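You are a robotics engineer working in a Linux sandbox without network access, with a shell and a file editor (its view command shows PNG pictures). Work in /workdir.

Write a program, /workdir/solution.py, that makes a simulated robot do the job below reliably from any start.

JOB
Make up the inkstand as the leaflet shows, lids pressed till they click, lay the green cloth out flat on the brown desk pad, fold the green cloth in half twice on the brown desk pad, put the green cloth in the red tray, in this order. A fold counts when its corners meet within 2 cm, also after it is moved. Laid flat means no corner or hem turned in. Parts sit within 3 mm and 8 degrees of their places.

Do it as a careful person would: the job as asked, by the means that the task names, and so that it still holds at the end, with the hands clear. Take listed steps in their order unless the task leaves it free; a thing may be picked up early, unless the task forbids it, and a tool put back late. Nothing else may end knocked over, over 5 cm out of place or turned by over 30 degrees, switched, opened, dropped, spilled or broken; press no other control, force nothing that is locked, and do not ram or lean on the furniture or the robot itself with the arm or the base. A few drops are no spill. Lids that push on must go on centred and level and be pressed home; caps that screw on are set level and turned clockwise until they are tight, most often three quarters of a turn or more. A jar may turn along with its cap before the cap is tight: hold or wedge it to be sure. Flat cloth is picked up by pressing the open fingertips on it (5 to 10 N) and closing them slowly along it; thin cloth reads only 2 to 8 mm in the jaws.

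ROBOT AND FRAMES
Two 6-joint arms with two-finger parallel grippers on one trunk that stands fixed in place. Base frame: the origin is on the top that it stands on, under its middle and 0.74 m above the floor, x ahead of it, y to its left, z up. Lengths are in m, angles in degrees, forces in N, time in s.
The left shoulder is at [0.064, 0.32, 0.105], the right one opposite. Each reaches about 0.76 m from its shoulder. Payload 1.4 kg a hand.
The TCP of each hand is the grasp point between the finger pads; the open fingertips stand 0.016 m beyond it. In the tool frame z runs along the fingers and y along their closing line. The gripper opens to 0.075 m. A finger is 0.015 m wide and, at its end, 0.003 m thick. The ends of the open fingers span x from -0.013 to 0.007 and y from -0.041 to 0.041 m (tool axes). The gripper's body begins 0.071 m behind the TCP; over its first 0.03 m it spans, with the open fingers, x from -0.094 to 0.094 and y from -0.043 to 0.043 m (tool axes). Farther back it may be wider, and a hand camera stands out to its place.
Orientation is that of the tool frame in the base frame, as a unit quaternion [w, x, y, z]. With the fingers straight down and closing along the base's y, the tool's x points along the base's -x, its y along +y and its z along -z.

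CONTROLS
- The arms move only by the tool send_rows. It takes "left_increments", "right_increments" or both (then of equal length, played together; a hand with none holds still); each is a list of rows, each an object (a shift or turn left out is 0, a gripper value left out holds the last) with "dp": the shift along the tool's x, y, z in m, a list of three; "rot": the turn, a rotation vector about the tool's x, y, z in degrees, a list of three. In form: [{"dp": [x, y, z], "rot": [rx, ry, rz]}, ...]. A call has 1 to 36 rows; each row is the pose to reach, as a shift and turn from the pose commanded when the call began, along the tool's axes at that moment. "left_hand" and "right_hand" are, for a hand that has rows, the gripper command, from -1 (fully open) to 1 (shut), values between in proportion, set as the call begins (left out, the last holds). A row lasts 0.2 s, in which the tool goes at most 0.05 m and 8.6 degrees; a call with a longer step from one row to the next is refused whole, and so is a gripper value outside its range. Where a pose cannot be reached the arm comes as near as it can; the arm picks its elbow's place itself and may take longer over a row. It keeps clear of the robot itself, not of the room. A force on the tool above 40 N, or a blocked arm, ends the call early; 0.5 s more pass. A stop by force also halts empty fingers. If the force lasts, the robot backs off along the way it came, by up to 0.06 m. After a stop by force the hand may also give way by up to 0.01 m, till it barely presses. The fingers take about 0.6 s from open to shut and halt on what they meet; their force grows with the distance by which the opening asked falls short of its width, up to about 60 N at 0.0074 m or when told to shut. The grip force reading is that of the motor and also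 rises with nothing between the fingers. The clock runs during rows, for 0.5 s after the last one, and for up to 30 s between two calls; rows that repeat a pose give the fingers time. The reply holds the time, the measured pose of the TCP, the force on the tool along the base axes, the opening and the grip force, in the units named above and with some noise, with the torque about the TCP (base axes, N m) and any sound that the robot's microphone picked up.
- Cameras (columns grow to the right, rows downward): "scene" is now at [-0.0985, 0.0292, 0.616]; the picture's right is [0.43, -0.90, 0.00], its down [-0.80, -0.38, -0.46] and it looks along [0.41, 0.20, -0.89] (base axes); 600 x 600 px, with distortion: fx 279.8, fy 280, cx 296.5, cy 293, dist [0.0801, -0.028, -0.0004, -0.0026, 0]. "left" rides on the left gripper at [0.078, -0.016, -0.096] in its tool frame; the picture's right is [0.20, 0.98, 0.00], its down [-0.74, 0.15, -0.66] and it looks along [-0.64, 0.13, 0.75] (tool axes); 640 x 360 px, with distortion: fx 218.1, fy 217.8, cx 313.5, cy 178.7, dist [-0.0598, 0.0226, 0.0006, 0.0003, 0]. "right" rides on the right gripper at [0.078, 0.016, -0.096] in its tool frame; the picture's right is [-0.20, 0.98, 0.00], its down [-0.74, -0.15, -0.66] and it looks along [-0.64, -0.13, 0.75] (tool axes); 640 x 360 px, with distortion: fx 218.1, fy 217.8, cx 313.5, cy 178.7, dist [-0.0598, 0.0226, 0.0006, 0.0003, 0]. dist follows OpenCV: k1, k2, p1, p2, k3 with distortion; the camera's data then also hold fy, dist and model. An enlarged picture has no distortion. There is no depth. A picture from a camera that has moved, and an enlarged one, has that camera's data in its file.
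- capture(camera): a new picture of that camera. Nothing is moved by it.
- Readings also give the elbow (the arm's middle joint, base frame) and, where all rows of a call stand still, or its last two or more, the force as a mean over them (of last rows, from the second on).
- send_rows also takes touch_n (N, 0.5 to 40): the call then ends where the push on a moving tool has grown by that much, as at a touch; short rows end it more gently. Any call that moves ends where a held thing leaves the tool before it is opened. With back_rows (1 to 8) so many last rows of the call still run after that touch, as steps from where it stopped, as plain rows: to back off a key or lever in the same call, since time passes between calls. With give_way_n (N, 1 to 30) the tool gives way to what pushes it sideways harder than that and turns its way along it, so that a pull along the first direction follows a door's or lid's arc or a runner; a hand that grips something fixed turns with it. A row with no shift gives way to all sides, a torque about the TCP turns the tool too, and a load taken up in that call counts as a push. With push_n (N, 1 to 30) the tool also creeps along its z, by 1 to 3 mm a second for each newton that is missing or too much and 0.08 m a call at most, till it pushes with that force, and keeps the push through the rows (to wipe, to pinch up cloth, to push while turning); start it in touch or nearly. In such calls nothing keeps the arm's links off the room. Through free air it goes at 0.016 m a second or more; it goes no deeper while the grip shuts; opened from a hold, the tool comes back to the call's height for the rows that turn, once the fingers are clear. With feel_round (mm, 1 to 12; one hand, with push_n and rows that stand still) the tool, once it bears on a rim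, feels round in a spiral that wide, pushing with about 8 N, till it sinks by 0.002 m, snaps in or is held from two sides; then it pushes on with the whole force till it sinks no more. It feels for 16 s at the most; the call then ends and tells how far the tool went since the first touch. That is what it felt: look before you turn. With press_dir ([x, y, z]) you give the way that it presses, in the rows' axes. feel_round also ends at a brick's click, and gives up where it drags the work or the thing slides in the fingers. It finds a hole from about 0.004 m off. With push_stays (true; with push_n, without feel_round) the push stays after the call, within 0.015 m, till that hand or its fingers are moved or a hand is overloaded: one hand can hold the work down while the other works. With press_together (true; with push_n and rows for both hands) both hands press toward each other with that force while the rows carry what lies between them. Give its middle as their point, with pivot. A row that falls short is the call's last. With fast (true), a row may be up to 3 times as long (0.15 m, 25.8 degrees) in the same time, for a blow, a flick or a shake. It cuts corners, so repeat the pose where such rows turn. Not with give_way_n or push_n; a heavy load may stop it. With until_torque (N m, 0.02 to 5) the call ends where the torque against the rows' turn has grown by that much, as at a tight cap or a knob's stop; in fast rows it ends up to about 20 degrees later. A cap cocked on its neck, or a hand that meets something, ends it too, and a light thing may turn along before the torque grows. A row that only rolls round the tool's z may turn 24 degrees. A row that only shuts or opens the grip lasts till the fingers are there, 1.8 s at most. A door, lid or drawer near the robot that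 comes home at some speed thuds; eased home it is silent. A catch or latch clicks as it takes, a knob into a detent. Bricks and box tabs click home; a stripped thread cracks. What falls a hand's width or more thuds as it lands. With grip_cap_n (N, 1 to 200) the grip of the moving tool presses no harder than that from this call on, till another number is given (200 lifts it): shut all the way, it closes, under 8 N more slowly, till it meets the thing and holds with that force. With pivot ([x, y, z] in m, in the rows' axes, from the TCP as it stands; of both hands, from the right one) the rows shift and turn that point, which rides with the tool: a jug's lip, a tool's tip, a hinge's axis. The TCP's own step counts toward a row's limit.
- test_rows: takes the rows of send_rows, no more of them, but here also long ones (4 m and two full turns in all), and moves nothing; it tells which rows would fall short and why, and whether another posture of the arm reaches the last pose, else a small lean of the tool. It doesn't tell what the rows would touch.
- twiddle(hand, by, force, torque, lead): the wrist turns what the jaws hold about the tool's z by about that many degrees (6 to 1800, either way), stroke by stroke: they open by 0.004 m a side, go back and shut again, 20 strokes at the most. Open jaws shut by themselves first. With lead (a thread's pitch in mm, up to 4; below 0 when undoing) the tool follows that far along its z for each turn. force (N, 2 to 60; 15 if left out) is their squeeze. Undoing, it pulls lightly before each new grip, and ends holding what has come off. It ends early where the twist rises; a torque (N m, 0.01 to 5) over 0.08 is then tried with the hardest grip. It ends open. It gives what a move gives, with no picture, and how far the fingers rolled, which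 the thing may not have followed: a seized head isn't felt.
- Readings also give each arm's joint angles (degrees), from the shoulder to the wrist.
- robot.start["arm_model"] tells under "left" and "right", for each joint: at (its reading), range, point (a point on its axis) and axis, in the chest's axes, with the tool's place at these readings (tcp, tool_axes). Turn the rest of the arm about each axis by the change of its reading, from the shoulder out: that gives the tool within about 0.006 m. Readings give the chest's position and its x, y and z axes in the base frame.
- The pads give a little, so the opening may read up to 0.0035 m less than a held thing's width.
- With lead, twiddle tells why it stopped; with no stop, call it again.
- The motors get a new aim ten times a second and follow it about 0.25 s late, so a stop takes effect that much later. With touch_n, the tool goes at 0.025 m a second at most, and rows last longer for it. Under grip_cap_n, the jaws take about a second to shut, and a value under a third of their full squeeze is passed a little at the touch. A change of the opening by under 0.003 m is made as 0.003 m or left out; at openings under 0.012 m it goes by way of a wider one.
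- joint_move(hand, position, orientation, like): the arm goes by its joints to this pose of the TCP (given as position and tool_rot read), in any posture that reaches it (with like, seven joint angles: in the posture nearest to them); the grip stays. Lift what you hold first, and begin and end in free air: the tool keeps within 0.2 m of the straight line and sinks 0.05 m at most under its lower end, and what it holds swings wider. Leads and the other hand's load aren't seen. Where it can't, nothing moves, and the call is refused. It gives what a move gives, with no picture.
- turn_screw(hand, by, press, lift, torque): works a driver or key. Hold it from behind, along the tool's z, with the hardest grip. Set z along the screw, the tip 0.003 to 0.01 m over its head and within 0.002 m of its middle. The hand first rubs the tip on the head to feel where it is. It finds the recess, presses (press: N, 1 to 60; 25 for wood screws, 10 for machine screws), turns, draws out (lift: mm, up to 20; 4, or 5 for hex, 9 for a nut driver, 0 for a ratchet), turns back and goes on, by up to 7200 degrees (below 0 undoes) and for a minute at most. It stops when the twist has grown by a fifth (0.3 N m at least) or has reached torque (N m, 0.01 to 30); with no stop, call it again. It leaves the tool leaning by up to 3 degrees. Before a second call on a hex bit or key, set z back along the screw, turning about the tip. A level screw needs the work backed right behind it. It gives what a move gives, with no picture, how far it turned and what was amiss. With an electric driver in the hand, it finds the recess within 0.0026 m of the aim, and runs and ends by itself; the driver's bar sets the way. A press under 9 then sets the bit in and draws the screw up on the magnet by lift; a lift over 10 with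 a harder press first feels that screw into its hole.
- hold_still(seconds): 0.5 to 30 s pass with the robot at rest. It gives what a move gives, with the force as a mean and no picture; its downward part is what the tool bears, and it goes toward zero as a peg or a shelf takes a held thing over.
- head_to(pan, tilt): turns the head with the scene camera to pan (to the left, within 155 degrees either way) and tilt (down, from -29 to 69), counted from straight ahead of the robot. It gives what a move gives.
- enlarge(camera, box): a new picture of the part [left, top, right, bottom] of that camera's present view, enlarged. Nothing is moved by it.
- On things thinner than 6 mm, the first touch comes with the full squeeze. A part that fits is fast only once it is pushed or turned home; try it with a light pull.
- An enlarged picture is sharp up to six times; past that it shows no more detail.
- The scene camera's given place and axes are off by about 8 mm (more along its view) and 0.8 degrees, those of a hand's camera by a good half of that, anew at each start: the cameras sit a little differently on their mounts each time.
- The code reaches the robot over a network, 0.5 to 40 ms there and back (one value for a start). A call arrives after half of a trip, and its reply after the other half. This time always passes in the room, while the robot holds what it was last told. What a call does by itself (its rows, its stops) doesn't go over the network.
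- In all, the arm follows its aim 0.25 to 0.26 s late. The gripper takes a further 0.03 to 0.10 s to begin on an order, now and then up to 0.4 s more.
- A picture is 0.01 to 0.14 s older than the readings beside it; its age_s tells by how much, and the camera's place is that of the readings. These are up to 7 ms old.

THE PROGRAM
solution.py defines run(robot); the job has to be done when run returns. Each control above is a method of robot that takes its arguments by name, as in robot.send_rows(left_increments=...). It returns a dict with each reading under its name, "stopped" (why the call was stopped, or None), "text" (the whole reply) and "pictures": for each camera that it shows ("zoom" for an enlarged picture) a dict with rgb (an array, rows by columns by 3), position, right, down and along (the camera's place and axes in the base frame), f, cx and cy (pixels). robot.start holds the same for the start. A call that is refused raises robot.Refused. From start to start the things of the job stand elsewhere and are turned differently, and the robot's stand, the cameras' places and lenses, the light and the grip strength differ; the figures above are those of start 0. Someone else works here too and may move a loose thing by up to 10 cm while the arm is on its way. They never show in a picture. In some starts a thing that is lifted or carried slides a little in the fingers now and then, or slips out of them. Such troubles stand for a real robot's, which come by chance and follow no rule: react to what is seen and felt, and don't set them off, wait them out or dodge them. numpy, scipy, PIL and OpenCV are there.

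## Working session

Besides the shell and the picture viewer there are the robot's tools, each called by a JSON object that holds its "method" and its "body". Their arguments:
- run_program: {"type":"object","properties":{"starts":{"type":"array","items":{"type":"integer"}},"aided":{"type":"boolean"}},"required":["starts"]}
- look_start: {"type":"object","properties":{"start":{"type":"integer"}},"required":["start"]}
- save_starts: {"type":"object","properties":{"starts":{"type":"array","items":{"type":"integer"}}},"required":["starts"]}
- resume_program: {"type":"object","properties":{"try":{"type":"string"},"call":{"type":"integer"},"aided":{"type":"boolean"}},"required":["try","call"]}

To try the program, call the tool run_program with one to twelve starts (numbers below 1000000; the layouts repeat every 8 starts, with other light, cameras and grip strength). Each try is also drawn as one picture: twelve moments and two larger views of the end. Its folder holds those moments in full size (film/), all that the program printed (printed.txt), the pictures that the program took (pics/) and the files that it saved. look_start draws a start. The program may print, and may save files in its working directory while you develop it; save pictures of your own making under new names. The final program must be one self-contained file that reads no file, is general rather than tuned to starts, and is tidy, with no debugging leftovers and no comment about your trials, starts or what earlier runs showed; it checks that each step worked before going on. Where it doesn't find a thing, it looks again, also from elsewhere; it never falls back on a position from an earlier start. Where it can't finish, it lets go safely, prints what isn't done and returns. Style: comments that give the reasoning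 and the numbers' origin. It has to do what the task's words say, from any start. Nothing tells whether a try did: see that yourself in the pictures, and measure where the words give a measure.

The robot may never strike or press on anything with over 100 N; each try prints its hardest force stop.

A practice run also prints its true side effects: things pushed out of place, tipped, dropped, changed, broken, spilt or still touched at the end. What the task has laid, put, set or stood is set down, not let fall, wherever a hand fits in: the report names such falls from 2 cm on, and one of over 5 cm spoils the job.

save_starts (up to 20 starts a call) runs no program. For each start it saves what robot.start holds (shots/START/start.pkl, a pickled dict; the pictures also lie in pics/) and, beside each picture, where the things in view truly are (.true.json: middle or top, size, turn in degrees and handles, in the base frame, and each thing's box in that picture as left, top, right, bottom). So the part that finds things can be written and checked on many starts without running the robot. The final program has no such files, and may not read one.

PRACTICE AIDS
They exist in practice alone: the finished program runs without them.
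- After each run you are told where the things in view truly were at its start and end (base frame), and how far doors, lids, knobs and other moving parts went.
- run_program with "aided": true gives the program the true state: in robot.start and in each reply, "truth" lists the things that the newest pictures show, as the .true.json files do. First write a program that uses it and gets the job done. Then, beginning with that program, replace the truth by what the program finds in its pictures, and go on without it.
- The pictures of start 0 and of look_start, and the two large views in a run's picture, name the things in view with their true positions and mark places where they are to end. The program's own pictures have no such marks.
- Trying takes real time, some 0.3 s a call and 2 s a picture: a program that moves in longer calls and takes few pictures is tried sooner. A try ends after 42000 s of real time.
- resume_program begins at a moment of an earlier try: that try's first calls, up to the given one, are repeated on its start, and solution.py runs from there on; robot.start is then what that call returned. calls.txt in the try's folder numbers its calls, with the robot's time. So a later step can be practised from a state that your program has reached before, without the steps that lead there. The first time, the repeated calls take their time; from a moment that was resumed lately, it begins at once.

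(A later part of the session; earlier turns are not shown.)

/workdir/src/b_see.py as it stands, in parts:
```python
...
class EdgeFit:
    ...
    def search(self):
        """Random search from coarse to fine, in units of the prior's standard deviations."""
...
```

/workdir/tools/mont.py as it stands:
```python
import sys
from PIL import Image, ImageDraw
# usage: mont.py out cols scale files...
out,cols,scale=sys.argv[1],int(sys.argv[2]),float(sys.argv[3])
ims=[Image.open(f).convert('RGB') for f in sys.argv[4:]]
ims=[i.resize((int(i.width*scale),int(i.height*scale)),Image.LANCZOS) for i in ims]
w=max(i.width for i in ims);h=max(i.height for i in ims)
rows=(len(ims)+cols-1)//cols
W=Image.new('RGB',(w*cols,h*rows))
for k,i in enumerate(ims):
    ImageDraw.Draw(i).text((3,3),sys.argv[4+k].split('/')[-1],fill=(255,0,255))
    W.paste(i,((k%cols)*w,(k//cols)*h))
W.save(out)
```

{"method": "run_program", "body": {"starts": [24,25,26,27,28,29,30,31,32,33], "aided": true}}

```text
start 24: the program ran to its end; ended at 2289 s after 1311 calls; force stops 0; side effects: none; picture: runs/078_start24/film.png
truly, at the start (base frame, m): inkstand base middle [0.11, 0.538, 0.015], turned 94.0 degrees; inkwell middle [0.278, 0.631, 0.027], turned 97.0 degrees; pen socket middle [0.375, 0.525, 0.022], turned 92.0 degrees; desk pen middle [0.355, 0.474, 0.066], turned 92.0 degrees; inkwell middle [0.35, 0.634, 0.027], turned 88.0 degrees; pen socket middle [0.259, 0.522, 0.022], turned 92.0 degrees; desk pen middle [0.282, 0.474, 0.066], turned 91.0 degrees; sand shaker middle [0.317, 0.524, 0.028], turned 92.0 degrees; inkwell lid middle [0.351, 0.574, 0.015], turned 92.0 degrees; inkwell lid middle [0.279, 0.571, 0.015], turned 92.0 degrees; green cloth middle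 [0.185, 0.217, 0.025], its own corners [[0.276, 0.157, 0.006], [0.256, 0.236, 0.001], [0.128, 0.3, 0.001], [0.152, 0.144, 0.001]], 18% lying open; brown desk pad top [0.2, 0.215, 0.0], turned 90.0 degrees; red tray inside top [0.235, -0.137, 0.005], turned 90.0 degrees; inkstand leaflet middle [-0.139, 0.569, 0.133], turned 78.0 degrees; red tray middle [0.235, -0.137, 0.011], turned 90.0 degrees; inkstand parts tray middle [0.316, 0.558, 0.019], turned 92.0 degrees
truly, at the end (base frame, m): inkstand base middle [0.11, 0.538, 0.015], turned 94.0 degrees; inkwell middle [0.113, 0.49, 0.034], turned 93.0 degrees; pen socket middle [0.104, 0.637, 0.029], turned 93.0 degrees; desk pen middle [0.141, 0.457, 0.031], turned 89.0 degrees; inkwell middle [0.107, 0.586, 0.034], turned 93.0 degrees; desk pen middle [0.105, 0.638, 0.079], turned 136.0 degrees; sand shaker middle [0.111, 0.538, 0.035], turned 98.0 degrees; inkwell lid middle [0.113, 0.49, 0.056], turned 173.0 degrees; inkwell lid middle [0.107, 0.586, 0.056], turned 160.0 degrees; green cloth middle [0.232, -0.134, 0.012], its own corners [[0.304, -0.195, 0.007], [0.302, -0.199, 0.008], [0.303, -0.215, 0.006], [0.3, -0.194, 0.006]], 26% lying open; brown desk pad top [0.2, 0.215, 0.0], turned 90.0 degrees; red tray inside top [0.235, -0.137, 0.005], turned 90.0 degrees; inkstand parts tray middle [0.317, 0.556, 0.019], turned 92.0 degrees; red tray middle [0.235, -0.137, 0.011], turned 90.0 degrees

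start 25: the program ran to its end; ended at 3284 s after 1858 calls; force stops 0; side effects: none; picture: runs/078_start25/film.png
truly, at the start (base frame, m): inkstand base middle [0.113, 0.559, 0.015], turned 86.0 degrees; inkwell middle [0.294, 0.633, 0.027], turned 88.0 degrees; pen socket middle [0.374, 0.513, 0.022], turned 83.0 degrees; desk pen middle [0.346, 0.465, 0.066], turned 83.0 degrees; inkwell middle [0.366, 0.624, 0.027], turned 79.0 degrees; pen socket middle [0.26, 0.527, 0.022], turned 83.0 degrees; desk pen middle [0.275, 0.474, 0.066], turned 83.0 degrees; sand shaker middle [0.317, 0.52, 0.028], turned 83.0 degrees; inkwell lid middle [0.358, 0.564, 0.015], turned 83.0 degrees; inkwell lid middle [0.287, 0.573, 0.015], turned 83.0 degrees; green cloth middle [0.185, 0.217, 0.025], its own corners [[0.276, 0.157, 0.006], [0.256, 0.236, 0.001], [0.128, 0.3, 0.001], [0.152, 0.144, 0.001]], 18% lying open; brown desk pad top [0.2, 0.215, 0.0], turned 90.0 degrees; red tray inside top [0.264, -0.156, 0.005], turned 95.0 degrees; red tray middle [0.264, -0.156, 0.011], turned 95.0 degrees; inkstand parts tray middle [0.321, 0.554, 0.019], turned 83.0 degrees; inkstand leaflet middle [-0.153, 0.447, 0.133], turned 82.0 degrees
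truly, at the end (base frame, m): inkstand base middle [0.164, 0.631, 0.015], turned 84.0 degrees; inkwell middle [0.16, 0.584, 0.034], turned 84.0 degrees; pen socket middle [0.173, 0.73, 0.029], turned 84.0 degrees; desk pen middle [0.155, 0.533, 0.079], turned 122.0 degrees; inkwell middle [0.169, 0.679, 0.034], turned 85.0 degrees; pen socket middle [0.155, 0.533, 0.029], turned 102.0 degrees; desk pen middle [0.173, 0.727, 0.079], turned 118.0 degrees; sand shaker middle [0.165, 0.631, 0.035], turned 95.0 degrees; inkwell lid middle [0.16, 0.584, 0.056], turned 163.0 degrees; inkwell lid middle [0.169, 0.679, 0.056], turned 146.0 degrees; green cloth middle [0.264, -0.158, 0.014], its own corners [[0.349, -0.217, 0.006], [0.334, -0.217, 0.012], [0.34, -0.216, 0.007], [0.342, -0.216, 0.006]], 24% lying open; brown desk pad top [0.2, 0.215, 0.0], turned 90.0 degrees; red tray inside top [0.264, -0.156, 0.005], turned 95.0 degrees; red tray middle [0.264, -0.156, 0.011], turned 95.0 degrees; inkstand parts tray middle [0.321, 0.554, 0.019], turned 83.0 degrees

start 26: the program ran to its end; ended at 7640 s after 4356 calls; force stops 0; side effects: none; picture: runs/078_start26/film.png
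truly, at the start (base frame, m): inkstand base middle [0.108, 0.549, 0.015], turned 91.0 degrees; inkwell middle [0.267, 0.623, 0.027], turned 97.0 degrees; pen socket middle [0.364, 0.516, 0.022], turned 92.0 degrees; desk pen middle [0.344, 0.465, 0.066], turned 92.0 degrees; inkwell middle [0.339, 0.625, 0.027], turned 88.0 degrees; pen socket middle [0.249, 0.513, 0.022], turned 92.0 degrees; desk pen middle [0.272, 0.463, 0.066], turned 92.0 degrees; sand shaker middle [0.307, 0.515, 0.028], turned 92.0 degrees; inkwell lid middle [0.341, 0.565, 0.015], turned 92.0 degrees; inkwell lid middle [0.269, 0.563, 0.015], turned 92.0 degrees; green cloth middle [0.185, 0.217, 0.025], its own corners [[0.276, 0.157, 0.006], [0.256, 0.236, 0.001], [0.128, 0.3, 0.001], [0.152, 0.144, 0.001]], 18% lying open; brown desk pad top [0.2, 0.215, 0.0], turned 90.0 degrees; red tray inside top [0.275, -0.128, 0.005], turned 69.0 degrees; red tray middle [0.275, -0.128, 0.011], turned 69.0 degrees; inkstand leaflet middle [-0.145, 0.495, 0.133], turned 89.0 degrees; inkstand parts tray middle [0.306, 0.549, 0.019], turned 92.0 degrees
truly, at the end (base frame, m): inkstand base middle [0.108, 0.549, 0.015], turned 91.0 degrees; inkwell middle [0.11, 0.5, 0.034], turned 91.0 degrees; pen socket middle [0.106, 0.648, 0.029], turned 91.0 degrees; desk pen middle [0.112, 0.451, 0.079], turned 151.0 degrees; inkwell middle [0.108, 0.596, 0.034], turned 91.0 degrees; pen socket middle [0.112, 0.451, 0.029], turned 113.0 degrees; desk pen middle [0.106, 0.645, 0.079], turned 137.0 degrees; sand shaker middle [0.109, 0.549, 0.035], turned 89.0 degrees; inkwell lid middle [0.108, 0.596, 0.056], turned 123.0 degrees; inkwell lid middle [0.11, 0.5, 0.056], turned 157.0 degrees; green cloth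 middle [0.26, 0.201, 0.002], its own corners [[0.104, 0.351, 0.001], [0.126, 0.053, 0.011], [0.424, 0.048, 0.001], [0.411, 0.362, 0.008]], 99% lying open; brown desk pad top [0.2, 0.215, 0.0], turned 90.0 degrees; red tray inside top [0.275, -0.128, 0.005], turned 69.0 degrees; red tray middle [0.275, -0.128, 0.011], turned 69.0 degrees; inkstand parts tray middle [0.306, 0.549, 0.019], turned 92.0 degrees
Not done: lay the cloth out flat, fold the cloth twice, put the cloth in the tray (the cloth does not come to lie flat).

start 27: the program ran to its end; ended at 943 s after 570 calls; force stops 0; side effects: none; picture: runs/078_start27/film.png
truly, at the start (base frame, m): inkstand base middle [0.092, 0.551, 0.015], turned 105.0 degrees; inkwell middle [0.281, 0.644, 0.027], turned 92.0 degrees; pen socket middle [0.368, 0.53, 0.022], turned 87.0 degrees; desk pen middle [0.344, 0.481, 0.066], turned 87.0 degrees; inkwell middle [0.353, 0.64, 0.027], turned 83.0 degrees; pen socket middle [0.253, 0.537, 0.022], turned 87.0 degrees; desk pen middle [0.272, 0.485, 0.066], turned 87.0 degrees; sand shaker middle [0.311, 0.534, 0.028], turned 87.0 degrees; inkwell lid middle [0.349, 0.581, 0.015], turned 87.0 degrees; inkwell lid middle [0.278, 0.584, 0.015], turned 87.0 degrees; green cloth middle [0.185, 0.217, 0.025], its own corners [[0.276, 0.157, 0.006], [0.256, 0.236, 0.001], [0.128, 0.3, 0.001], [0.152, 0.144, 0.001]], 18% lying open; brown desk pad top [0.2, 0.215, 0.0], turned 90.0 degrees; red tray inside top [0.245, -0.132, 0.005], turned 84.0 degrees; inkstand parts tray middle [0.313, 0.568, 0.019], turned 87.0 degrees; red tray middle [0.245, -0.132, 0.011], turned 84.0 degrees; inkstand leaflet middle [-0.14, 0.514, 0.133], turned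 88.0 degrees
truly, at the end (base frame, m): inkstand base middle [0.092, 0.551, 0.015], turned 105.0 degrees; inkwell middle [0.105, 0.504, 0.034], turned 105.0 degrees; pen socket middle [0.067, 0.646, 0.029], turned 100.0 degrees; desk pen middle [0.118, 0.46, 0.079], turned 143.0 degrees; inkwell middle [0.08, 0.597, 0.034], turned 105.0 degrees; pen socket middle [0.118, 0.457, 0.029], turned 130.0 degrees; desk pen middle [0.068, 0.643, 0.079], turned 135.0 degrees; sand shaker middle [0.093, 0.55, 0.035], turned 129.0 degrees; inkwell lid middle [0.105, 0.504, 0.056], turned 156.0 degrees; inkwell lid middle [0.08, 0.597, 0.056], turned 160.0 degrees; green cloth middle [0.247, -0.134, 0.013], its own corners [[0.312, -0.203, 0.006], [0.313, -0.201, 0.007], [0.314, -0.216, 0.006], [0.314, -0.198, 0.006]], 24% lying open; brown desk pad top [0.2, 0.215, 0.0], turned 90.0 degrees; red tray inside top [0.245, -0.132, 0.005], turned 84.0 degrees; inkstand parts tray middle [0.313, 0.567, 0.019], turned 87.0 degrees; red tray middle [0.245, -0.132, 0.011], turned 84.0 degrees

start 28: the program ran to its end; ended at 1318 s after 784 calls; force stops 0; side effects: none; picture: runs/078_start28/film.png
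truly, at the start (base frame, m): inkstand base middle [0.097, 0.565, 0.015], turned 79.0 degrees; inkwell middle [0.264, 0.61, 0.027], turned 95.0 degrees; pen socket middle [0.358, 0.501, 0.022], turned 90.0 degrees; desk pen middle [0.336, 0.45, 0.066], turned 90.0 degrees; inkwell middle [0.336, 0.61, 0.027], turned 86.0 degrees; pen socket middle [0.242, 0.501, 0.022], turned 90.0 degrees; desk pen middle [0.264, 0.45, 0.066], turned 90.0 degrees; sand shaker middle [0.3, 0.501, 0.028], turned 90.0 degrees; inkwell lid middle [0.336, 0.55, 0.015], turned 90.0 degrees; inkwell lid middle [0.264, 0.55, 0.015], turned 90.0 degrees; green cloth middle [0.185, 0.217, 0.025], its own corners [[0.276, 0.157, 0.006], [0.256, 0.236, 0.001], [0.128, 0.3, 0.001], [0.152, 0.144, 0.001]], 18% lying open; brown desk pad top [0.2, 0.215, 0.0], turned 90.0 degrees; red tray inside top [0.287, -0.12, 0.005], turned 97.0 degrees; red tray middle [0.287, -0.12, 0.011], turned 97.0 degrees; inkstand leaflet middle [-0.144, 0.504, 0.133], turned 88.0 degrees; inkstand parts tray middle [0.3, 0.535, 0.019], turned 90.0 degrees
truly, at the end (base frame, m): inkstand base middle [0.097, 0.565, 0.015], turned 79.0 degrees; inkwell middle [0.087, 0.518, 0.034], turned 78.0 degrees; pen socket middle [0.116, 0.661, 0.029], turned 89.0 degrees; desk pen middle [0.079, 0.468, 0.079], turned 156.0 degrees; inkwell middle [0.106, 0.611, 0.034], turned 79.0 degrees; pen socket middle [0.078, 0.469, 0.029], turned 126.0 degrees; desk pen middle [0.117, 0.661, 0.079], turned 134.0 degrees; sand shaker middle [0.097, 0.564, 0.035], turned 91.0 degrees; inkwell lid middle [0.106, 0.611, 0.056], turned 141.0 degrees; inkwell lid middle [0.087, 0.518, 0.056], turned 162.0 degrees; green cloth middle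 [0.282, -0.124, 0.013], its own corners [[0.365, -0.176, 0.007], [0.364, -0.173, 0.006], [0.364, -0.182, 0.01], [0.364, -0.179, 0.007]], 24% lying open; brown desk pad top [0.2, 0.215, 0.0], turned 90.0 degrees; red tray inside top [0.287, -0.12, 0.005], turned 97.0 degrees; red tray middle [0.287, -0.12, 0.011], turned 97.0 degrees; inkstand parts tray middle [0.3, 0.535, 0.019], turned 90.0 degrees

start 29: the program ran to its end; ended at 996 s after 580 calls; force stops 0; side effects: none; picture: runs/078_start29/film.png
truly, at the start (base frame, m): inkstand base middle [0.112, 0.537, 0.015], turned 93.0 degrees; inkwell middle [0.264, 0.61, 0.027], turned 95.0 degrees; pen socket middle [0.358, 0.501, 0.022], turned 90.0 degrees; desk pen middle [0.336, 0.45, 0.066], turned 90.0 degrees; inkwell middle [0.336, 0.61, 0.027], turned 86.0 degrees; pen socket middle [0.242, 0.501, 0.022], turned 90.0 degrees; desk pen middle [0.264, 0.45, 0.066], turned 90.0 degrees; sand shaker middle [0.3, 0.501, 0.028], turned 90.0 degrees; inkwell lid middle [0.336, 0.55, 0.015], turned 90.0 degrees; inkwell lid middle [0.264, 0.55, 0.015], turned 90.0 degrees; green cloth middle [0.185, 0.217, 0.025], its own corners [[0.276, 0.157, 0.006], [0.256, 0.236, 0.001], [0.128, 0.3, 0.001], [0.152, 0.144, 0.001]], 18% lying open; brown desk pad top [0.2, 0.215, 0.0], turned 90.0 degrees; red tray inside top [0.273, -0.152, 0.005], turned 83.0 degrees; inkstand parts tray middle [0.3, 0.535, 0.019], turned 90.0 degrees; red tray middle [0.273, -0.152, 0.011], turned 83.0 degrees; inkstand leaflet middle [-0.114, 0.584, 0.133], turned 88.0 degrees
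truly, at the end (base frame, m): inkstand base middle [0.112, 0.537, 0.015], turned 93.0 degrees; inkwell middle [0.116, 0.488, 0.034], turned 93.0 degrees; pen socket middle [0.107, 0.635, 0.029], turned 89.0 degrees; desk pen middle [0.117, 0.442, 0.079], turned 148.0 degrees; inkwell middle [0.11, 0.585, 0.034], turned 93.0 degrees; pen socket middle [0.119, 0.439, 0.029], turned 130.0 degrees; desk pen middle [0.105, 0.636, 0.079], turned 135.0 degrees; sand shaker middle [0.113, 0.536, 0.035], turned 88.0 degrees; inkwell lid middle [0.11, 0.585, 0.056], turned 118.0 degrees; inkwell lid middle [0.116, 0.488, 0.056], turned 154.0 degrees; green cloth middle [0.27, -0.153, 0.011], its own corners [[0.339, -0.218, 0.006], [0.34, -0.234, 0.007], [0.338, -0.221, 0.007], [0.341, -0.217, 0.006]], 26% lying open; brown desk pad top [0.2, 0.215, 0.0], turned 90.0 degrees; red tray inside top [0.273, -0.152, 0.005], turned 83.0 degrees; red tray middle [0.273, -0.152, 0.011], turned 83.0 degrees; inkstand parts tray middle [0.3, 0.534, 0.019], turned 90.0 degrees

start 30: the program ran to its end; ended at 1722 s after 1000 calls; force stops 0; side effects: none; picture: runs/078_start30/film.png
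truly, at the start (base frame, m): inkstand base middle [0.123, 0.567, 0.015], turned 90.0 degrees; inkwell middle [0.281, 0.623, 0.027], turned 93.0 degrees; pen socket middle [0.371, 0.512, 0.022], turned 88.0 degrees; desk pen middle [0.348, 0.461, 0.066], turned 88.0 degrees; inkwell middle [0.353, 0.621, 0.027], turned 84.0 degrees; pen socket middle [0.256, 0.515, 0.022], turned 88.0 degrees; desk pen middle [0.276, 0.463, 0.066], turned 88.0 degrees; sand shaker middle [0.314, 0.513, 0.028], turned 88.0 degrees; inkwell lid middle [0.351, 0.561, 0.015], turned 88.0 degrees; inkwell lid middle [0.279, 0.563, 0.015], turned 88.0 degrees; green cloth middle [0.185, 0.217, 0.025], its own corners [[0.276, 0.157, 0.006], [0.256, 0.236, 0.001], [0.128, 0.3, 0.001], [0.152, 0.144, 0.001]], 18% lying open; brown desk pad top [0.2, 0.215, 0.0], turned 90.0 degrees; red tray inside top [0.269, -0.143, 0.005], turned 74.0 degrees; inkstand parts tray middle [0.315, 0.547, 0.019], turned 88.0 degrees; red tray middle [0.269, -0.143, 0.011], turned 74.0 degrees; inkstand leaflet middle [-0.158, 0.525, 0.133], turned 80.0 degrees
truly, at the end (base frame, m): inkstand base middle [0.123, 0.567, 0.015], turned 90.0 degrees; inkwell middle [0.124, 0.518, 0.034], turned 90.0 degrees; pen socket middle [0.123, 0.666, 0.029], turned 84.0 degrees; desk pen middle [0.124, 0.468, 0.079], turned 130.0 degrees; inkwell middle [0.122, 0.614, 0.034], turned 90.0 degrees; pen socket middle [0.124, 0.468, 0.029], turned 119.0 degrees; desk pen middle [0.123, 0.666, 0.079], turned 132.0 degrees; sand shaker middle [0.123, 0.566, 0.035], turned 86.0 degrees; inkwell lid middle [0.122, 0.614, 0.056], turned 116.0 degrees; inkwell lid middle [0.124, 0.518, 0.056], turned 113.0 degrees; green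 cloth middle [0.265, -0.143, 0.012], its own corners [[0.311, -0.242, 0.006], [0.313, -0.219, 0.006], [0.317, -0.224, 0.007], [0.311, -0.241, 0.006]], 26% lying open; brown desk pad top [0.2, 0.215, 0.0], turned 90.0 degrees; red tray inside top [0.269, -0.143, 0.005], turned 74.0 degrees; red tray middle [0.269, -0.143, 0.011], turned 74.0 degrees; inkstand parts tray middle [0.315, 0.547, 0.019], turned 89.0 degrees

start 31: the program ran to its end; ended at 1152 s after 682 calls; force stops 0; side effects: none; picture: runs/078_start31/film.png
truly, at the start (base frame, m): inkstand base middle [0.102, 0.561, 0.015], turned 79.0 degrees; inkwell middle [0.264, 0.61, 0.027], turned 95.0 degrees; pen socket middle [0.358, 0.501, 0.022], turned 90.0 degrees; desk pen middle [0.336, 0.45, 0.066], turned 90.0 degrees; inkwell middle [0.336, 0.61, 0.027], turned 86.0 degrees; pen socket middle [0.242, 0.501, 0.022], turned 90.0 degrees; desk pen middle [0.264, 0.45, 0.066], turned 90.0 degrees; sand shaker middle [0.3, 0.501, 0.028], turned 90.0 degrees; inkwell lid middle [0.336, 0.55, 0.015], turned 90.0 degrees; inkwell lid middle [0.264, 0.55, 0.015], turned 90.0 degrees; green cloth middle [0.185, 0.217, 0.025], its own corners [[0.276, 0.157, 0.006], [0.256, 0.236, 0.001], [0.128, 0.3, 0.001], [0.152, 0.144, 0.001]], 18% lying open; brown desk pad top [0.2, 0.215, 0.0], turned 90.0 degrees; red tray inside top [0.303, -0.144, 0.005], turned 93.0 degrees; red tray middle [0.303, -0.144, 0.011], turned 93.0 degrees; inkstand parts tray middle [0.3, 0.535, 0.019], turned 90.0 degrees; inkstand leaflet middle [-0.151, 0.446, 0.133], turned 94.0 degrees
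truly, at the end (base frame, m): inkstand base middle [0.102, 0.561, 0.015], turned 79.0 degrees; inkwell middle [0.094, 0.514, 0.034], turned 79.0 degrees; pen socket middle [0.084, 0.466, 0.029], turned 108.0 degrees; desk pen middle [0.082, 0.464, 0.079], turned 154.0 degrees; inkwell middle [0.111, 0.609, 0.034], turned 79.0 degrees; pen socket middle [0.121, 0.658, 0.029], turned 106.0 degrees; desk pen middle [0.122, 0.655, 0.079], turned 136.0 degrees; sand shaker middle [0.102, 0.561, 0.035], turned 91.0 degrees; inkwell lid middle [0.111, 0.609, 0.056], turned 139.0 degrees; inkwell lid middle [0.094, 0.514, 0.056], turned 161.0 degrees; green cloth middle [0.299, -0.153, 0.012], its own corners [[0.367, -0.218, 0.006], [0.372, -0.223, 0.009], [0.371, -0.216, 0.008], [0.369, -0.219, 0.006]], 24% lying open; brown desk pad top [0.2, 0.215, 0.0], turned 90.0 degrees; red tray inside top [0.303, -0.144, 0.005], turned 93.0 degrees; red tray middle [0.303, -0.144, 0.011], turned 93.0 degrees; inkstand parts tray middle [0.3, 0.535, 0.019], turned 90.0 degrees

start 32: the program ran to its end; ended at 2391 s after 1415 calls; force stops 0; side effects: none; picture: runs/078_start32/film.png
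truly, at the start (base frame, m): inkstand base middle [0.11, 0.538, 0.015], turned 94.0 degrees; inkwell middle [0.278, 0.631, 0.027], turned 97.0 degrees; pen socket middle [0.374, 0.525, 0.022], turned 92.0 degrees; desk pen middle [0.354, 0.474, 0.066], turned 92.0 degrees; inkwell middle [0.349, 0.634, 0.027], turned 88.0 degrees; pen socket middle [0.259, 0.522, 0.022], turned 92.0 degrees; desk pen middle [0.285, 0.473, 0.066], turned 91.0 degrees; sand shaker middle [0.317, 0.524, 0.028], turned 92.0 degrees; inkwell lid middle [0.351, 0.574, 0.015], turned 92.0 degrees; inkwell lid middle [0.279, 0.571, 0.015], turned 92.0 degrees; green cloth middle [0.185, 0.217, 0.025], its own corners [[0.276, 0.157, 0.006], [0.256, 0.236, 0.001], [0.128, 0.3, 0.001], [0.152, 0.144, 0.001]], 18% lying open; brown desk pad top [0.2, 0.215, 0.0], turned 90.0 degrees; red tray inside top [0.235, -0.137, 0.005], turned 90.0 degrees; inkstand leaflet middle [-0.139, 0.569, 0.133], turned 78.0 degrees; red tray middle [0.235, -0.137, 0.011], turned 90.0 degrees; inkstand parts tray middle [0.316, 0.558, 0.019], turned 92.0 degrees
truly, at the end (base frame, m): inkstand base middle [0.156, 0.61, 0.015], turned 93.0 degrees; inkwell middle [0.159, 0.562, 0.034], turned 94.0 degrees; pen socket middle [0.15, 0.709, 0.029], turned 98.0 degrees; desk pen middle [0.163, 0.512, 0.079], turned 126.0 degrees; inkwell middle [0.153, 0.659, 0.034], turned 93.0 degrees; pen socket middle [0.162, 0.512, 0.029], turned 107.0 degrees; desk pen middle [0.15, 0.706, 0.079], turned 131.0 degrees; sand shaker middle [0.156, 0.61, 0.035], turned 103.0 degrees; inkwell lid middle [0.153, 0.659, 0.056], turned 163.0 degrees; inkwell lid middle [0.159, 0.562, 0.056], turned 150.0 degrees; green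 cloth middle [0.221, -0.142, 0.011], its own corners [[0.291, -0.204, 0.007], [0.313, -0.185, 0.006], [0.302, -0.219, 0.006], [0.296, -0.192, 0.011]], 27% lying open; brown desk pad top [0.2, 0.215, 0.0], turned 90.0 degrees; red tray inside top [0.235, -0.137, 0.005], turned 90.0 degrees; inkstand parts tray middle [0.316, 0.558, 0.019], turned 92.0 degrees; red tray middle [0.235, -0.137, 0.011], turned 90.0 degrees

start 33: the program ran to its end; ended at 8724 s after 4827 calls; force stops 0; side effects: none; picture: runs/078_start33/film.png
truly, at the start (base frame, m): inkstand base middle [0.113, 0.559, 0.015], turned 86.0 degrees; inkwell middle [0.294, 0.633, 0.027], turned 88.0 degrees; pen socket middle [0.374, 0.513, 0.022], turned 83.0 degrees; desk pen middle [0.346, 0.465, 0.066], turned 83.0 degrees; inkwell middle [0.366, 0.624, 0.027], turned 79.0 degrees; pen socket middle [0.26, 0.527, 0.022], turned 83.0 degrees; desk pen middle [0.275, 0.474, 0.066], turned 83.0 degrees; sand shaker middle [0.317, 0.52, 0.028], turned 83.0 degrees; inkwell lid middle [0.358, 0.564, 0.015], turned 83.0 degrees; inkwell lid middle [0.287, 0.573, 0.015], turned 83.0 degrees; green cloth middle [0.185, 0.217, 0.025], its own corners [[0.276, 0.157, 0.006], [0.256, 0.236, 0.001], [0.128, 0.3, 0.001], [0.152, 0.144, 0.001]], 18% lying open; brown desk pad top [0.2, 0.215, 0.0], turned 90.0 degrees; red tray inside top [0.264, -0.156, 0.005], turned 95.0 degrees; red tray middle [0.264, -0.156, 0.011], turned 95.0 degrees; inkstand parts tray middle [0.321, 0.554, 0.019], turned 83.0 degrees; inkstand leaflet middle [-0.153, 0.447, 0.133], turned 82.0 degrees
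truly, at the end (base frame, m): inkstand base middle [0.113, 0.559, 0.015], turned 86.0 degrees; inkwell middle [0.109, 0.511, 0.034], turned 86.0 degrees; pen socket middle [0.12, 0.658, 0.029], turned 91.0 degrees; desk pen middle [0.106, 0.464, 0.079], turned 138.0 degrees; inkwell middle [0.117, 0.607, 0.034], turned 86.0 degrees; pen socket middle [0.106, 0.461, 0.029], turned 120.0 degrees; desk pen middle [0.121, 0.656, 0.079], turned 125.0 degrees; sand shaker middle [0.113, 0.559, 0.035], turned 90.0 degrees; inkwell lid middle [0.109, 0.511, 0.056], turned 169.0 degrees; inkwell lid middle [0.117, 0.607, 0.056], turned 153.0 degrees; green cloth middle [0.244, 0.194, 0.002], its own corners [[0.399, 0.035, 0.001], [0.394, 0.353, 0.001], [0.142, 0.351, 0.001], [0.117, 0.039, 0.016]], 90% lying open; brown desk pad top [0.2, 0.215, 0.0], turned 90.0 degrees; red tray inside top [0.264, -0.156, 0.005], turned 95.0 degrees; red tray middle [0.264, -0.156, 0.011], turned 95.0 degrees; inkstand parts tray middle [0.321, 0.554, 0.019], turned 83.0 degrees
Not done: lay the cloth out flat, fold the cloth twice, put the cloth in the tray (the cloth does not come to lie flat).
```

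```bash
cd /workdir; rm -rf src_077; cp -r src src_078; for s in 24 25 26 27 28 29 30 31 32 33; do echo "== $s $(stat -c %y runs/078_start$s/log.txt | cut -c12-16) rounds $(grep -c 'MARK spread' runs/078_start$s/log.txt)"; grep -E "TROUBLE|FAILED" runs/078_start$s/log.txt | sed -E 's/^\[[0-9]+ [0-9]+s\] //; s/\] [0-9].*//' | cut -c1-170 | sort | uniq -c | sort -rn; done
```

```text
== 24 02:01 rounds 25
      1 TROUBLE the lower half does not lie smooth ['fold_once']
      1 TROUBLE the blue pen is not to be found ['pick', 'survey'
      1 TROUBLE the arms would meet ['pull_open', 'pinch', 'set_down', 'travel']
      1 TROUBLE stopped in row 10 (left hand): the held thing left the tool; the commanded pose is now the measured one ['place', 'come_over', 'go', 'follow', 'play'
      1 TROUBLE a hand does not hold the cloth ['pull_open', 'pinch', 'check_hold']
      1 TROUBLE a corner of the cloth lies short of the others ['stow']
== 25 02:36 rounds 43
      3 TROUBLE a hand does not hold the cloth ['pull_open', 'pinch', 'check_hold']
      1 TROUBLE the corners of the second fold do not meet ['fold_again']
      1 TROUBLE the arms would meet ['pull_open', 'pinch', 'set_down', 'travel']
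== 26 04:46 rounds 124
      4 TROUBLE the cloth does not come to lie flat ['spread_out']
      1 TROUBLE the lower half does not lie smooth ['fold_once']
      1 TROUBLE the arms would meet ['pull_open', 'tauten', 'carry_between', 'carry', 'travel']
      1 TROUBLE the arms would meet ['pull_open', 'tauten', 'carry', 'travel']
      1 TROUBLE the arms would meet ['pull_open', 'pinch', 'set_down', 'travel']
      1 TROUBLE a hand does not hold the cloth ['pull_open', 'pinch', 'check_hold']
== 27 00:57 rounds 6
      1 TROUBLE a pose was out of reach ['pull_open', 'pinch', 'set_down', 'travel', 'play']
== 28 01:14 rounds 13
      1 TROUBLE the lower half does not lie smooth ['fold_once']
      1 TROUBLE the cloth shows no straight edge ['hang_out', 'take_far_edge']
      1 TROUBLE stopped in row 2 (left hand): the held thing left the tool; the commanded pose is now the measured one ['pick', 'grasp', 'rise', 'travel', 'play'
      1 TROUBLE a hand does not hold the cloth ['pull_open', 'pinch', 'check_hold']
== 29 00:59 rounds 7
      1 TROUBLE the arms would meet ['pull_open', 'pinch', 'set_down', 'travel']
== 30 01:33 rounds 15
      2 TROUBLE a hand does not hold the cloth ['pull_open', 'pinch', 'check_hold']
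      1 TROUBLE the left arm finds no clear way ['pull_open', 'pinch', 'set_down', 'go', 'way']
      1 TROUBLE the cloth does not lie folded in the tray ['stow']
== 31 01:09 rounds 11
      2 TROUBLE the arms would meet ['pull_open', 'pinch', 'set_down', 'travel']
      2 TROUBLE a hand does not hold the cloth ['pull_open', 'pinch', 'check_hold']
      1 TROUBLE the arms would meet ['pull_open', 'tauten', 'carry', 'travel']
== 32 02:01 rounds 27
      6 TROUBLE a hand does not hold the cloth ['pull_open', 'pinch', 'check_hold']
      2 TROUBLE the corners of the second fold do not meet ['fold_again']
      2 TROUBLE the arms would meet ['pull_open', 'pinch', 'set_down', 'travel']
      1 TROUBLE the arms would meet ['pull_open', 'tauten', 'carry', 'travel']
== 33 05:16 rounds 140
      5 TROUBLE the cloth does not come to lie flat ['spread_out']
```

```bash
cd /workdir && cat tools/rows.py tools/c.py; ls runs/078_start33/d*.jpg | sed 's/.*\///' | sed -n '18,90p' | tr '\n' ' '
```

```text
"""rows.py run pattern scale [x0 y0 x1 y1]: one row of debug pictures per start"""
import sys, glob, re
from PIL import Image, ImageDraw
run, pat, sc = sys.argv[1], sys.argv[2], float(sys.argv[3]); box = tuple(map(int, sys.argv[4:8])) or None
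rows = [(d, [f for f in sorted(glob.glob(d + '/d*.jpg')) if re.search(pat, f)]) for d in sorted(glob.glob('/workdir/runs/%s*' % run))]
def load(f):
    im = Image.open(f); im = im.crop(box) if box else im
    return im.resize((int(im.width * sc), int(im.height * sc)), Image.LANCZOS)
ims = [[(load(f), d.split('start')[-1] + ':' + f.split('/')[-1][1:-4]) for f in fs] for d, fs in rows if fs]
w = max(i.width for r in ims for i, _ in r); h = max(i.height for r in ims for i, _ in r)
W = Image.new('RGB', (w * max(map(len, ims)), h * len(ims))); D = ImageDraw.Draw(W)
for y, r in enumerate(ims):
    for x, (i, t) in enumerate(r): W.paste(i, (x * w, y * h)); D.text((x * w + 2, y * h + 2), t, fill=(255, 255, 255))
W.save('/workdir/pics/m.png'); print(W.size)
"""c.py run_start from to [exclude]: compact log"""
import sys, re
a, b = int(sys.argv[2]), int(sys.argv[3]); last = None
for l in open('/workdir/runs/%s/log.txt' % sys.argv[1]):
    m = re.match(r'\[(\d+) (\d+)s\] (.*)', l)
    if not m or not a <= int(m[1]) <= b or re.search('fit [0-9]|MARK|option' + ('|' + sys.argv[4] if len(sys.argv) > 4 else ''), l): continue
    t = m[3]
    if t.startswith('CLOTH'):
        c = re.search(r'\[\[.*\]\]', t)
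        if c[0] == last: continue
        last = c[0]; t = t[6:c.start()] + ' '.join('(%d,%d,%d)' % tuple(round(1000 * v) for v in p) for p in eval(c[0])) + t[c.end():].replace(' {}', '')
    print(m[1], t[:230])
d018_learn.jpg d019_learn.jpg d020_learn.jpg d021_p.jpg d022_p.jpg d023_q.jpg d024_taut.jpg d025_p.jpg d026_p.jpg d027_p.jpg d028_p.jpg d029_scoop.jpg d030_hang.jpg d031_p.jpg d032_p.jpg d033_second.jpg d034_flat.jpg d035_p.jpg d036_p.jpg d037_scoop.jpg d038_hang.jpg d039_p.jpg d040_p.jpg d041_second.jpg d042_flat.jpg d043_p.jpg d044_p.jpg d045_p.jpg d046_scoop.jpg d047_hang.jpg d048_p.jpg d049_p.jpg d050_second.jpg d051_flat.jpg d052_p.jpg d053_p.jpg d054_scoop.jpg d055_hang.jpg d056_p.jpg d057_p.jpg d058_second.jpg d059_flat.jpg d060_p.jpg d061_p.jpg d062_scoop.jpg d063_hang.jpg d064_p.jpg d065_p.jpg d066_second.jpg d067_flat.jpg d068_p.jpg d069_p.jpg d070_p.jpg d071_scoop.jpg d072_hang.jpg d073_p.jpg d074_p.jpg d075_second.jpg d076_flat.jpg d077_p.jpg d078_p.jpg d079_scoop.jpg d080_hang.jpg d081_p.jpg d082_p.jpg d083_p.jpg d084_p.jpg d085_scoop.jpg d086_hang.jpg d087_p.jpg d088_p.jpg d089_p.jpg d090_p.jpg 
```

```bash
cd /workdir && for s in 24 25 26 27 28 29 30 31 32; do echo "== $s"; grep -E "SPREAD|MARK (flat|turned|square)" runs/078_start$s/log.txt | cut -c1-150; done
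```

```text
== 24
[456 769s] MARK flat4
[573 969s] MARK flat3
[633 1074s] MARK turned3
[685 1157s] SPREAD fold2 23 [[9, 7, 2], [10, 1, -3], [-12, -3, 1], [-6, -5, -1]] [0.243 0.05  0.004] 0.018
[696 1183s] MARK square3
[1140 1991s] MARK flat2
[1200 2096s] MARK turned2
[1252 2180s] SPREAD fold2 15 [[6, -2, 2], [-2, 2, 1], [-9, 2, 1], [5, -1, -3]] [0.246 0.05  0.004] 0.027
[1263 2205s] MARK square2
[1311 2289s] SPREAD end 21 [[2, 6, 0], [0, 2, 1], [1, -14, -1], [-2, 7, -1]] [ 0.302 -0.201  0.007] 0.035
== 25
[1111 1943s] MARK flat4
[1171 2047s] MARK turned4
[1223 2132s] SPREAD fold2 105 [[-27, -13, 4], [45, 62, -1], [-8, -25, 0], [-11, -24, -3]] [0.256 0.094 0.004] 0.023
[1656 2934s] MARK flat3
[1731 3064s] MARK turned3
[1798 3175s] SPREAD fold2 16 [[-4, 0, 4], [-2, 9, 0], [4, -3, -2], [3, -6, -3]] [0.247 0.051 0.004] 0.026
[1809 3200s] MARK square3
[1858 3284s] SPREAD end 16 [[8, -1, -2], [-7, -1, 4], [-1, 1, -1], [1, 1, -2]] [ 0.341 -0.216  0.008] 0.037
== 26
[546 922s] MARK flat4
== 27
[399 648s] MARK flat4
[459 752s] MARK turned4
[511 836s] SPREAD fold2 17 [[0, -1, -2], [3, 1, 4], [-7, 6, 2], [4, -6, -3]] [0.243 0.046 0.004] 0.03
[522 861s] MARK square4
[570 943s] SPREAD end 18 [[-1, 2, 0], [0, 4, 1], [1, -11, 0], [1, 7, 0]] [ 0.313 -0.205  0.006] 0.034
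== 28
[492 820s] MARK flat4
[611 1020s] MARK flat3
[673 1127s] MARK turned3
[725 1211s] SPREAD fold2 12 [[2, -2, -2], [5, -3, -2], [-5, 2, 4], [-2, 2, -1]] [0.242 0.051 0.003] 0.021
[736 1237s] MARK square3
[784 1318s] SPREAD end 10 [[1, 2, 0], [0, 5, -1], [0, -5, 3], [0, -2, 0]] [ 0.364 -0.178  0.008] 0.037
== 29
[408 696s] MARK flat4
[469 803s] MARK turned4
[521 888s] SPREAD fold2 20 [[4, -3, -4], [-10, 6, 2], [0, 0, 7], [6, -4, -3]] [0.23  0.051 0.006] 0.023
[532 914s] MARK square4
[580 996s] SPREAD end 17 [[-1, 5, -1], [1, -12, 0], [-2, 2, 0], [2, 6, -1]] [ 0.34  -0.222  0.007] 0.031
== 30
[416 692s] MARK flat4
[476 798s] MARK turned4
[528 882s] SPREAD fold2 17 [[5, 1, 1], [9, -3, 0], [-8, 1, 0], [-4, 2, 0]] [0.233 0.054 0.001] 0.022
[539 908s] MARK square4
[588 992s] SPREAD end 26 [[-1, 5, 0], [3, 10, -1], [-3, -15, -1], [1, -2, 0]] [ 0.32  -0.224  0.007] 0.033
[829 1423s] MARK flat3
[889 1527s] MARK turned3
[941 1612s] SPREAD fold2 20 [[-9, 5, 0], [10, -1, 0], [3, -1, 1], [-5, -2, 0]] [0.239 0.041 0.001] 0.021
[952 1639s] MARK square3
[1000 1721s] SPREAD end 23 [[-2, -11, 0], [0, 12, 0], [4, 7, 1], [-2, -10, 0]] [ 0.313 -0.231  0.006] 0.033
== 31
[510 855s] MARK flat4
[571 960s] MARK turned4
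[623 1044s] SPREAD fold2 17 [[2, -3, -9], [-4, 4, 6], [3, 1, 7], [-1, 0, -4]] [0.242 0.058 0.01 ] 0.023
[634 1070s] MARK square4
[682 1152s] SPREAD end 8 [[-3, 1, -1], [2, -4, 2], [1, 3, 1], [-1, 0, -1]] [ 0.37  -0.219  0.007] 0.031
== 32
[501 826s] MARK flat4
[561 930s] MARK turned4
[613 1013s] SPREAD fold2 37 [[15, -9, 0], [-12, 14, 1], [-17, 8, 0], [15, -11, 0]] [0.234 0.055 0.001] 0.031
[857 1434s] MARK flat3
[932 1562s] MARK turned3
[984 1647s] SPREAD fold2 14 [[-4, 3, 0], [0, 1, 0], [7, -6, 0], [-2, 2, 1]] [0.245 0.053 0.001] 0.026
[1244 2092s] MARK flat2
[1304 2198s] MARK turned2
[1356 2282s] SPREAD fold2 37 [[2, 5, -3], [18, -13, -4], [-16, 1, 3], [-2, 6, 5]] [0.236 0.046 0.005] 0.031
[1367 2308s] MARK square2
[1415 2391s] SPREAD end 36 [[-10, -4, -1], [13, 15, -2], [2, -19, -2], [-5, 8, 3]] [ 0.3   -0.2    0.008] 0.033
```

```bash
cd /workdir && R=runs/078_start33; python3 tools/mont.py pics/m.png 5 0.62 $R/d02[5-8]_p.jpg $R/d030_hang.jpg $R/d03[12]_p.jpg $R/d033_second.jpg $R/d038_hang.jpg $R/d039_p.jpg $R/d040_p.jpg $R/d047_hang.jpg $R/d048_p.jpg $R/d049_p.jpg $R/d056_p.jpg $R/d064_p.jpg $R/d072_hang.jpg $R/d073_p.jpg $R/d081_p.jpg $R/d087_p.jpg; python3 tools/c.py 078_start33 330 470 'slide|ends|creased|scoop' | cut -c1-170
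```

```text
336 hang (201,50,343) (180,323,348) (148,335,36) (196,47,41) 0.14 0.348
345 31 p area 0.74 (466,51,-68) (466,355,-63) (200,347,1) (225,53,17) 0.77 0.019
360 32 p area 0.95 (406,25,1) (417,339,1) (105,345,1) (100,51,25) 0.95 0.025
365 oblong off [  3. -19.   7.  -7.] blunt [10.  7.  4.  3.] ragged 13 skew 1.4 [0.2643 0.1908]
382 36 p area 0.97 (461,44,-9) (460,359,-2) (145,348,2) (163,54,30) 0.98 0.03
402 hang (206,49,343) (181,326,348) (158,335,34) (176,41,49) 0.16 0.348
411 39 p area 0.73 (457,42,-64) (464,354,-62) (195,348,1) (250,54,14) 0.76 0.027
426 40 p area 0.90 (372,-16,1) (417,296,1) (116,340,1) (114,42,14) 0.9 0.025
431 oblong off [  6. -53.   7.  -5.] blunt [ 9. 15.  3.  2.] ragged 20 skew 5.5 [0.2561 0.1646]
448 44 p area 0.96 (424,39,1) (421,356,1) (105,346,1) (116,56,22) 0.97 0.022
463 45 p area 0.97 (460,40,-5) (463,357,-5) (147,353,1) (156,62,27) 0.96 0.027
```

View /workdir/pics/m.png

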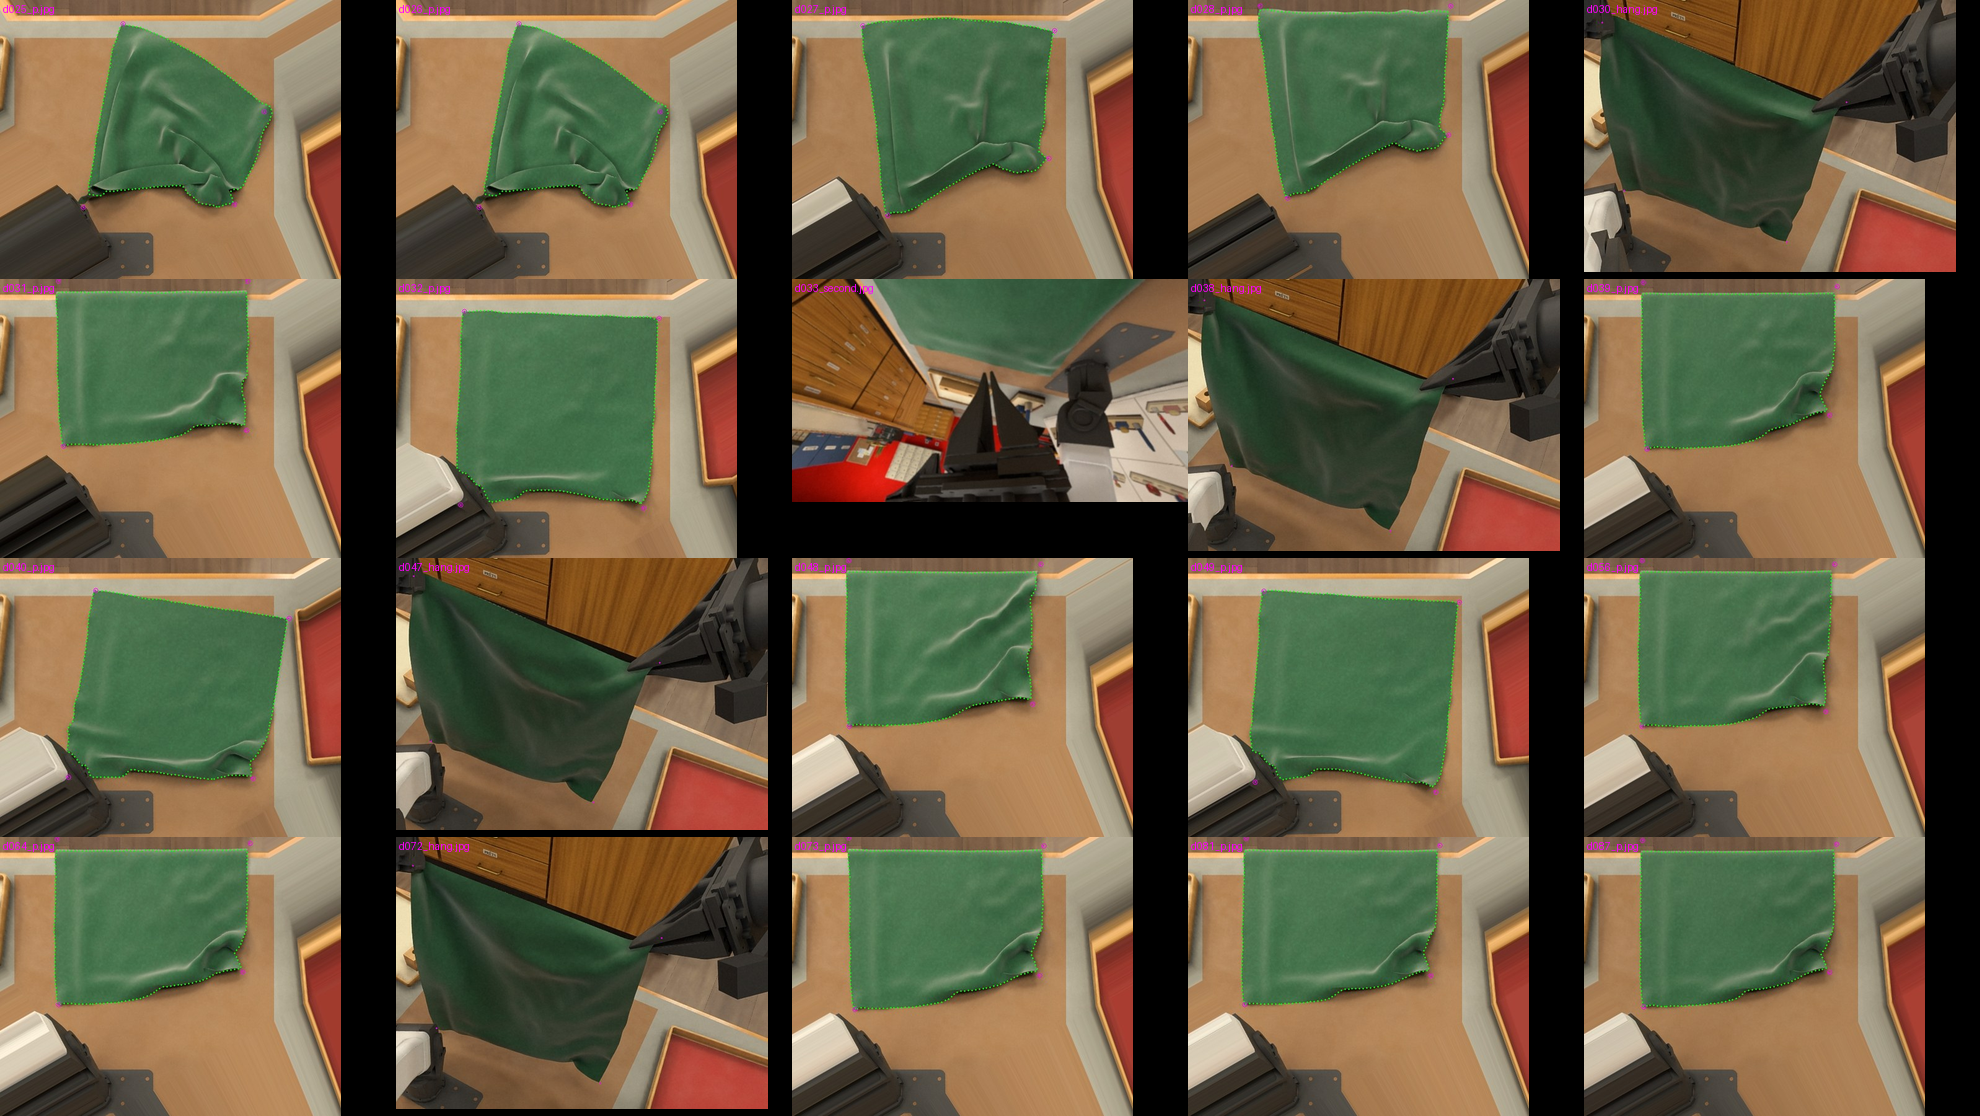

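```bash
cd /workdir && cat > tools/rounds.py <<'E'
"""rounds.py cols scale run_start[:from:to] ...: the picture at the beginning of each spreading round, with what was done"""
import sys, re, glob
from PIL import Image, ImageDraw
cols, sc, ims = int(sys.argv[1]), float(sys.argv[2]), []
for a in sys.argv[3:]:
    run, lo, hi = (a.split(':') + ['0', '999'])[:3]; L = open('/workdir/runs/%s/log.txt' % run).read().split('\n'); out = []
    idx = [i for i, l in enumerate(L) if 'MARK spread' in l]
    for n, (i, j) in enumerate(zip(idx, idx[1:] + [len(L)])):
        k = int(re.search(r'CLOTH (\d+) p', L[i - 1])[1]); t = '\n'.join(L[i:j])
        what = 'FLAT' if 'MARK flat' in t else 'pull' if 'option' in t else 'hang' if ' ends ' in t else 'slide'
        q = re.search(r'CLOTH (\d+) q', t); f = glob.glob('/workdir/runs/%s/d%03d_*' % (run, int(q[1]) if q and what == 'pull' else k))[0]
        im = Image.open(f).crop((50, 0, 510, 430)); im = im.resize((int(im.width * sc), int(im.height * sc)), Image.LANCZOS)
        ImageDraw.Draw(im).text((2, im.height - 12), '%s #%d c%s %s%s' % (run.split('start')[1], n, L[i][1:].split()[0], what, ' !' if 'TROUBLE' in t else ''), fill=(255, 255, 255)); out.append(im)
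    ims += out[int(lo):int(hi)]
w, h = ims[0].size; W = Image.new('RGB', (w * cols, h * -(-len(ims) // cols)))
for k, i in enumerate(ims): W.paste(i, (k % cols * w, k // cols * h))
W.save('/workdir/pics/m.png'); print(W.size)
E
python3 tools/rounds.py 9 0.47 078_start26:0:27 078_start25:0:27
```

```text
(1944, 1212)
```

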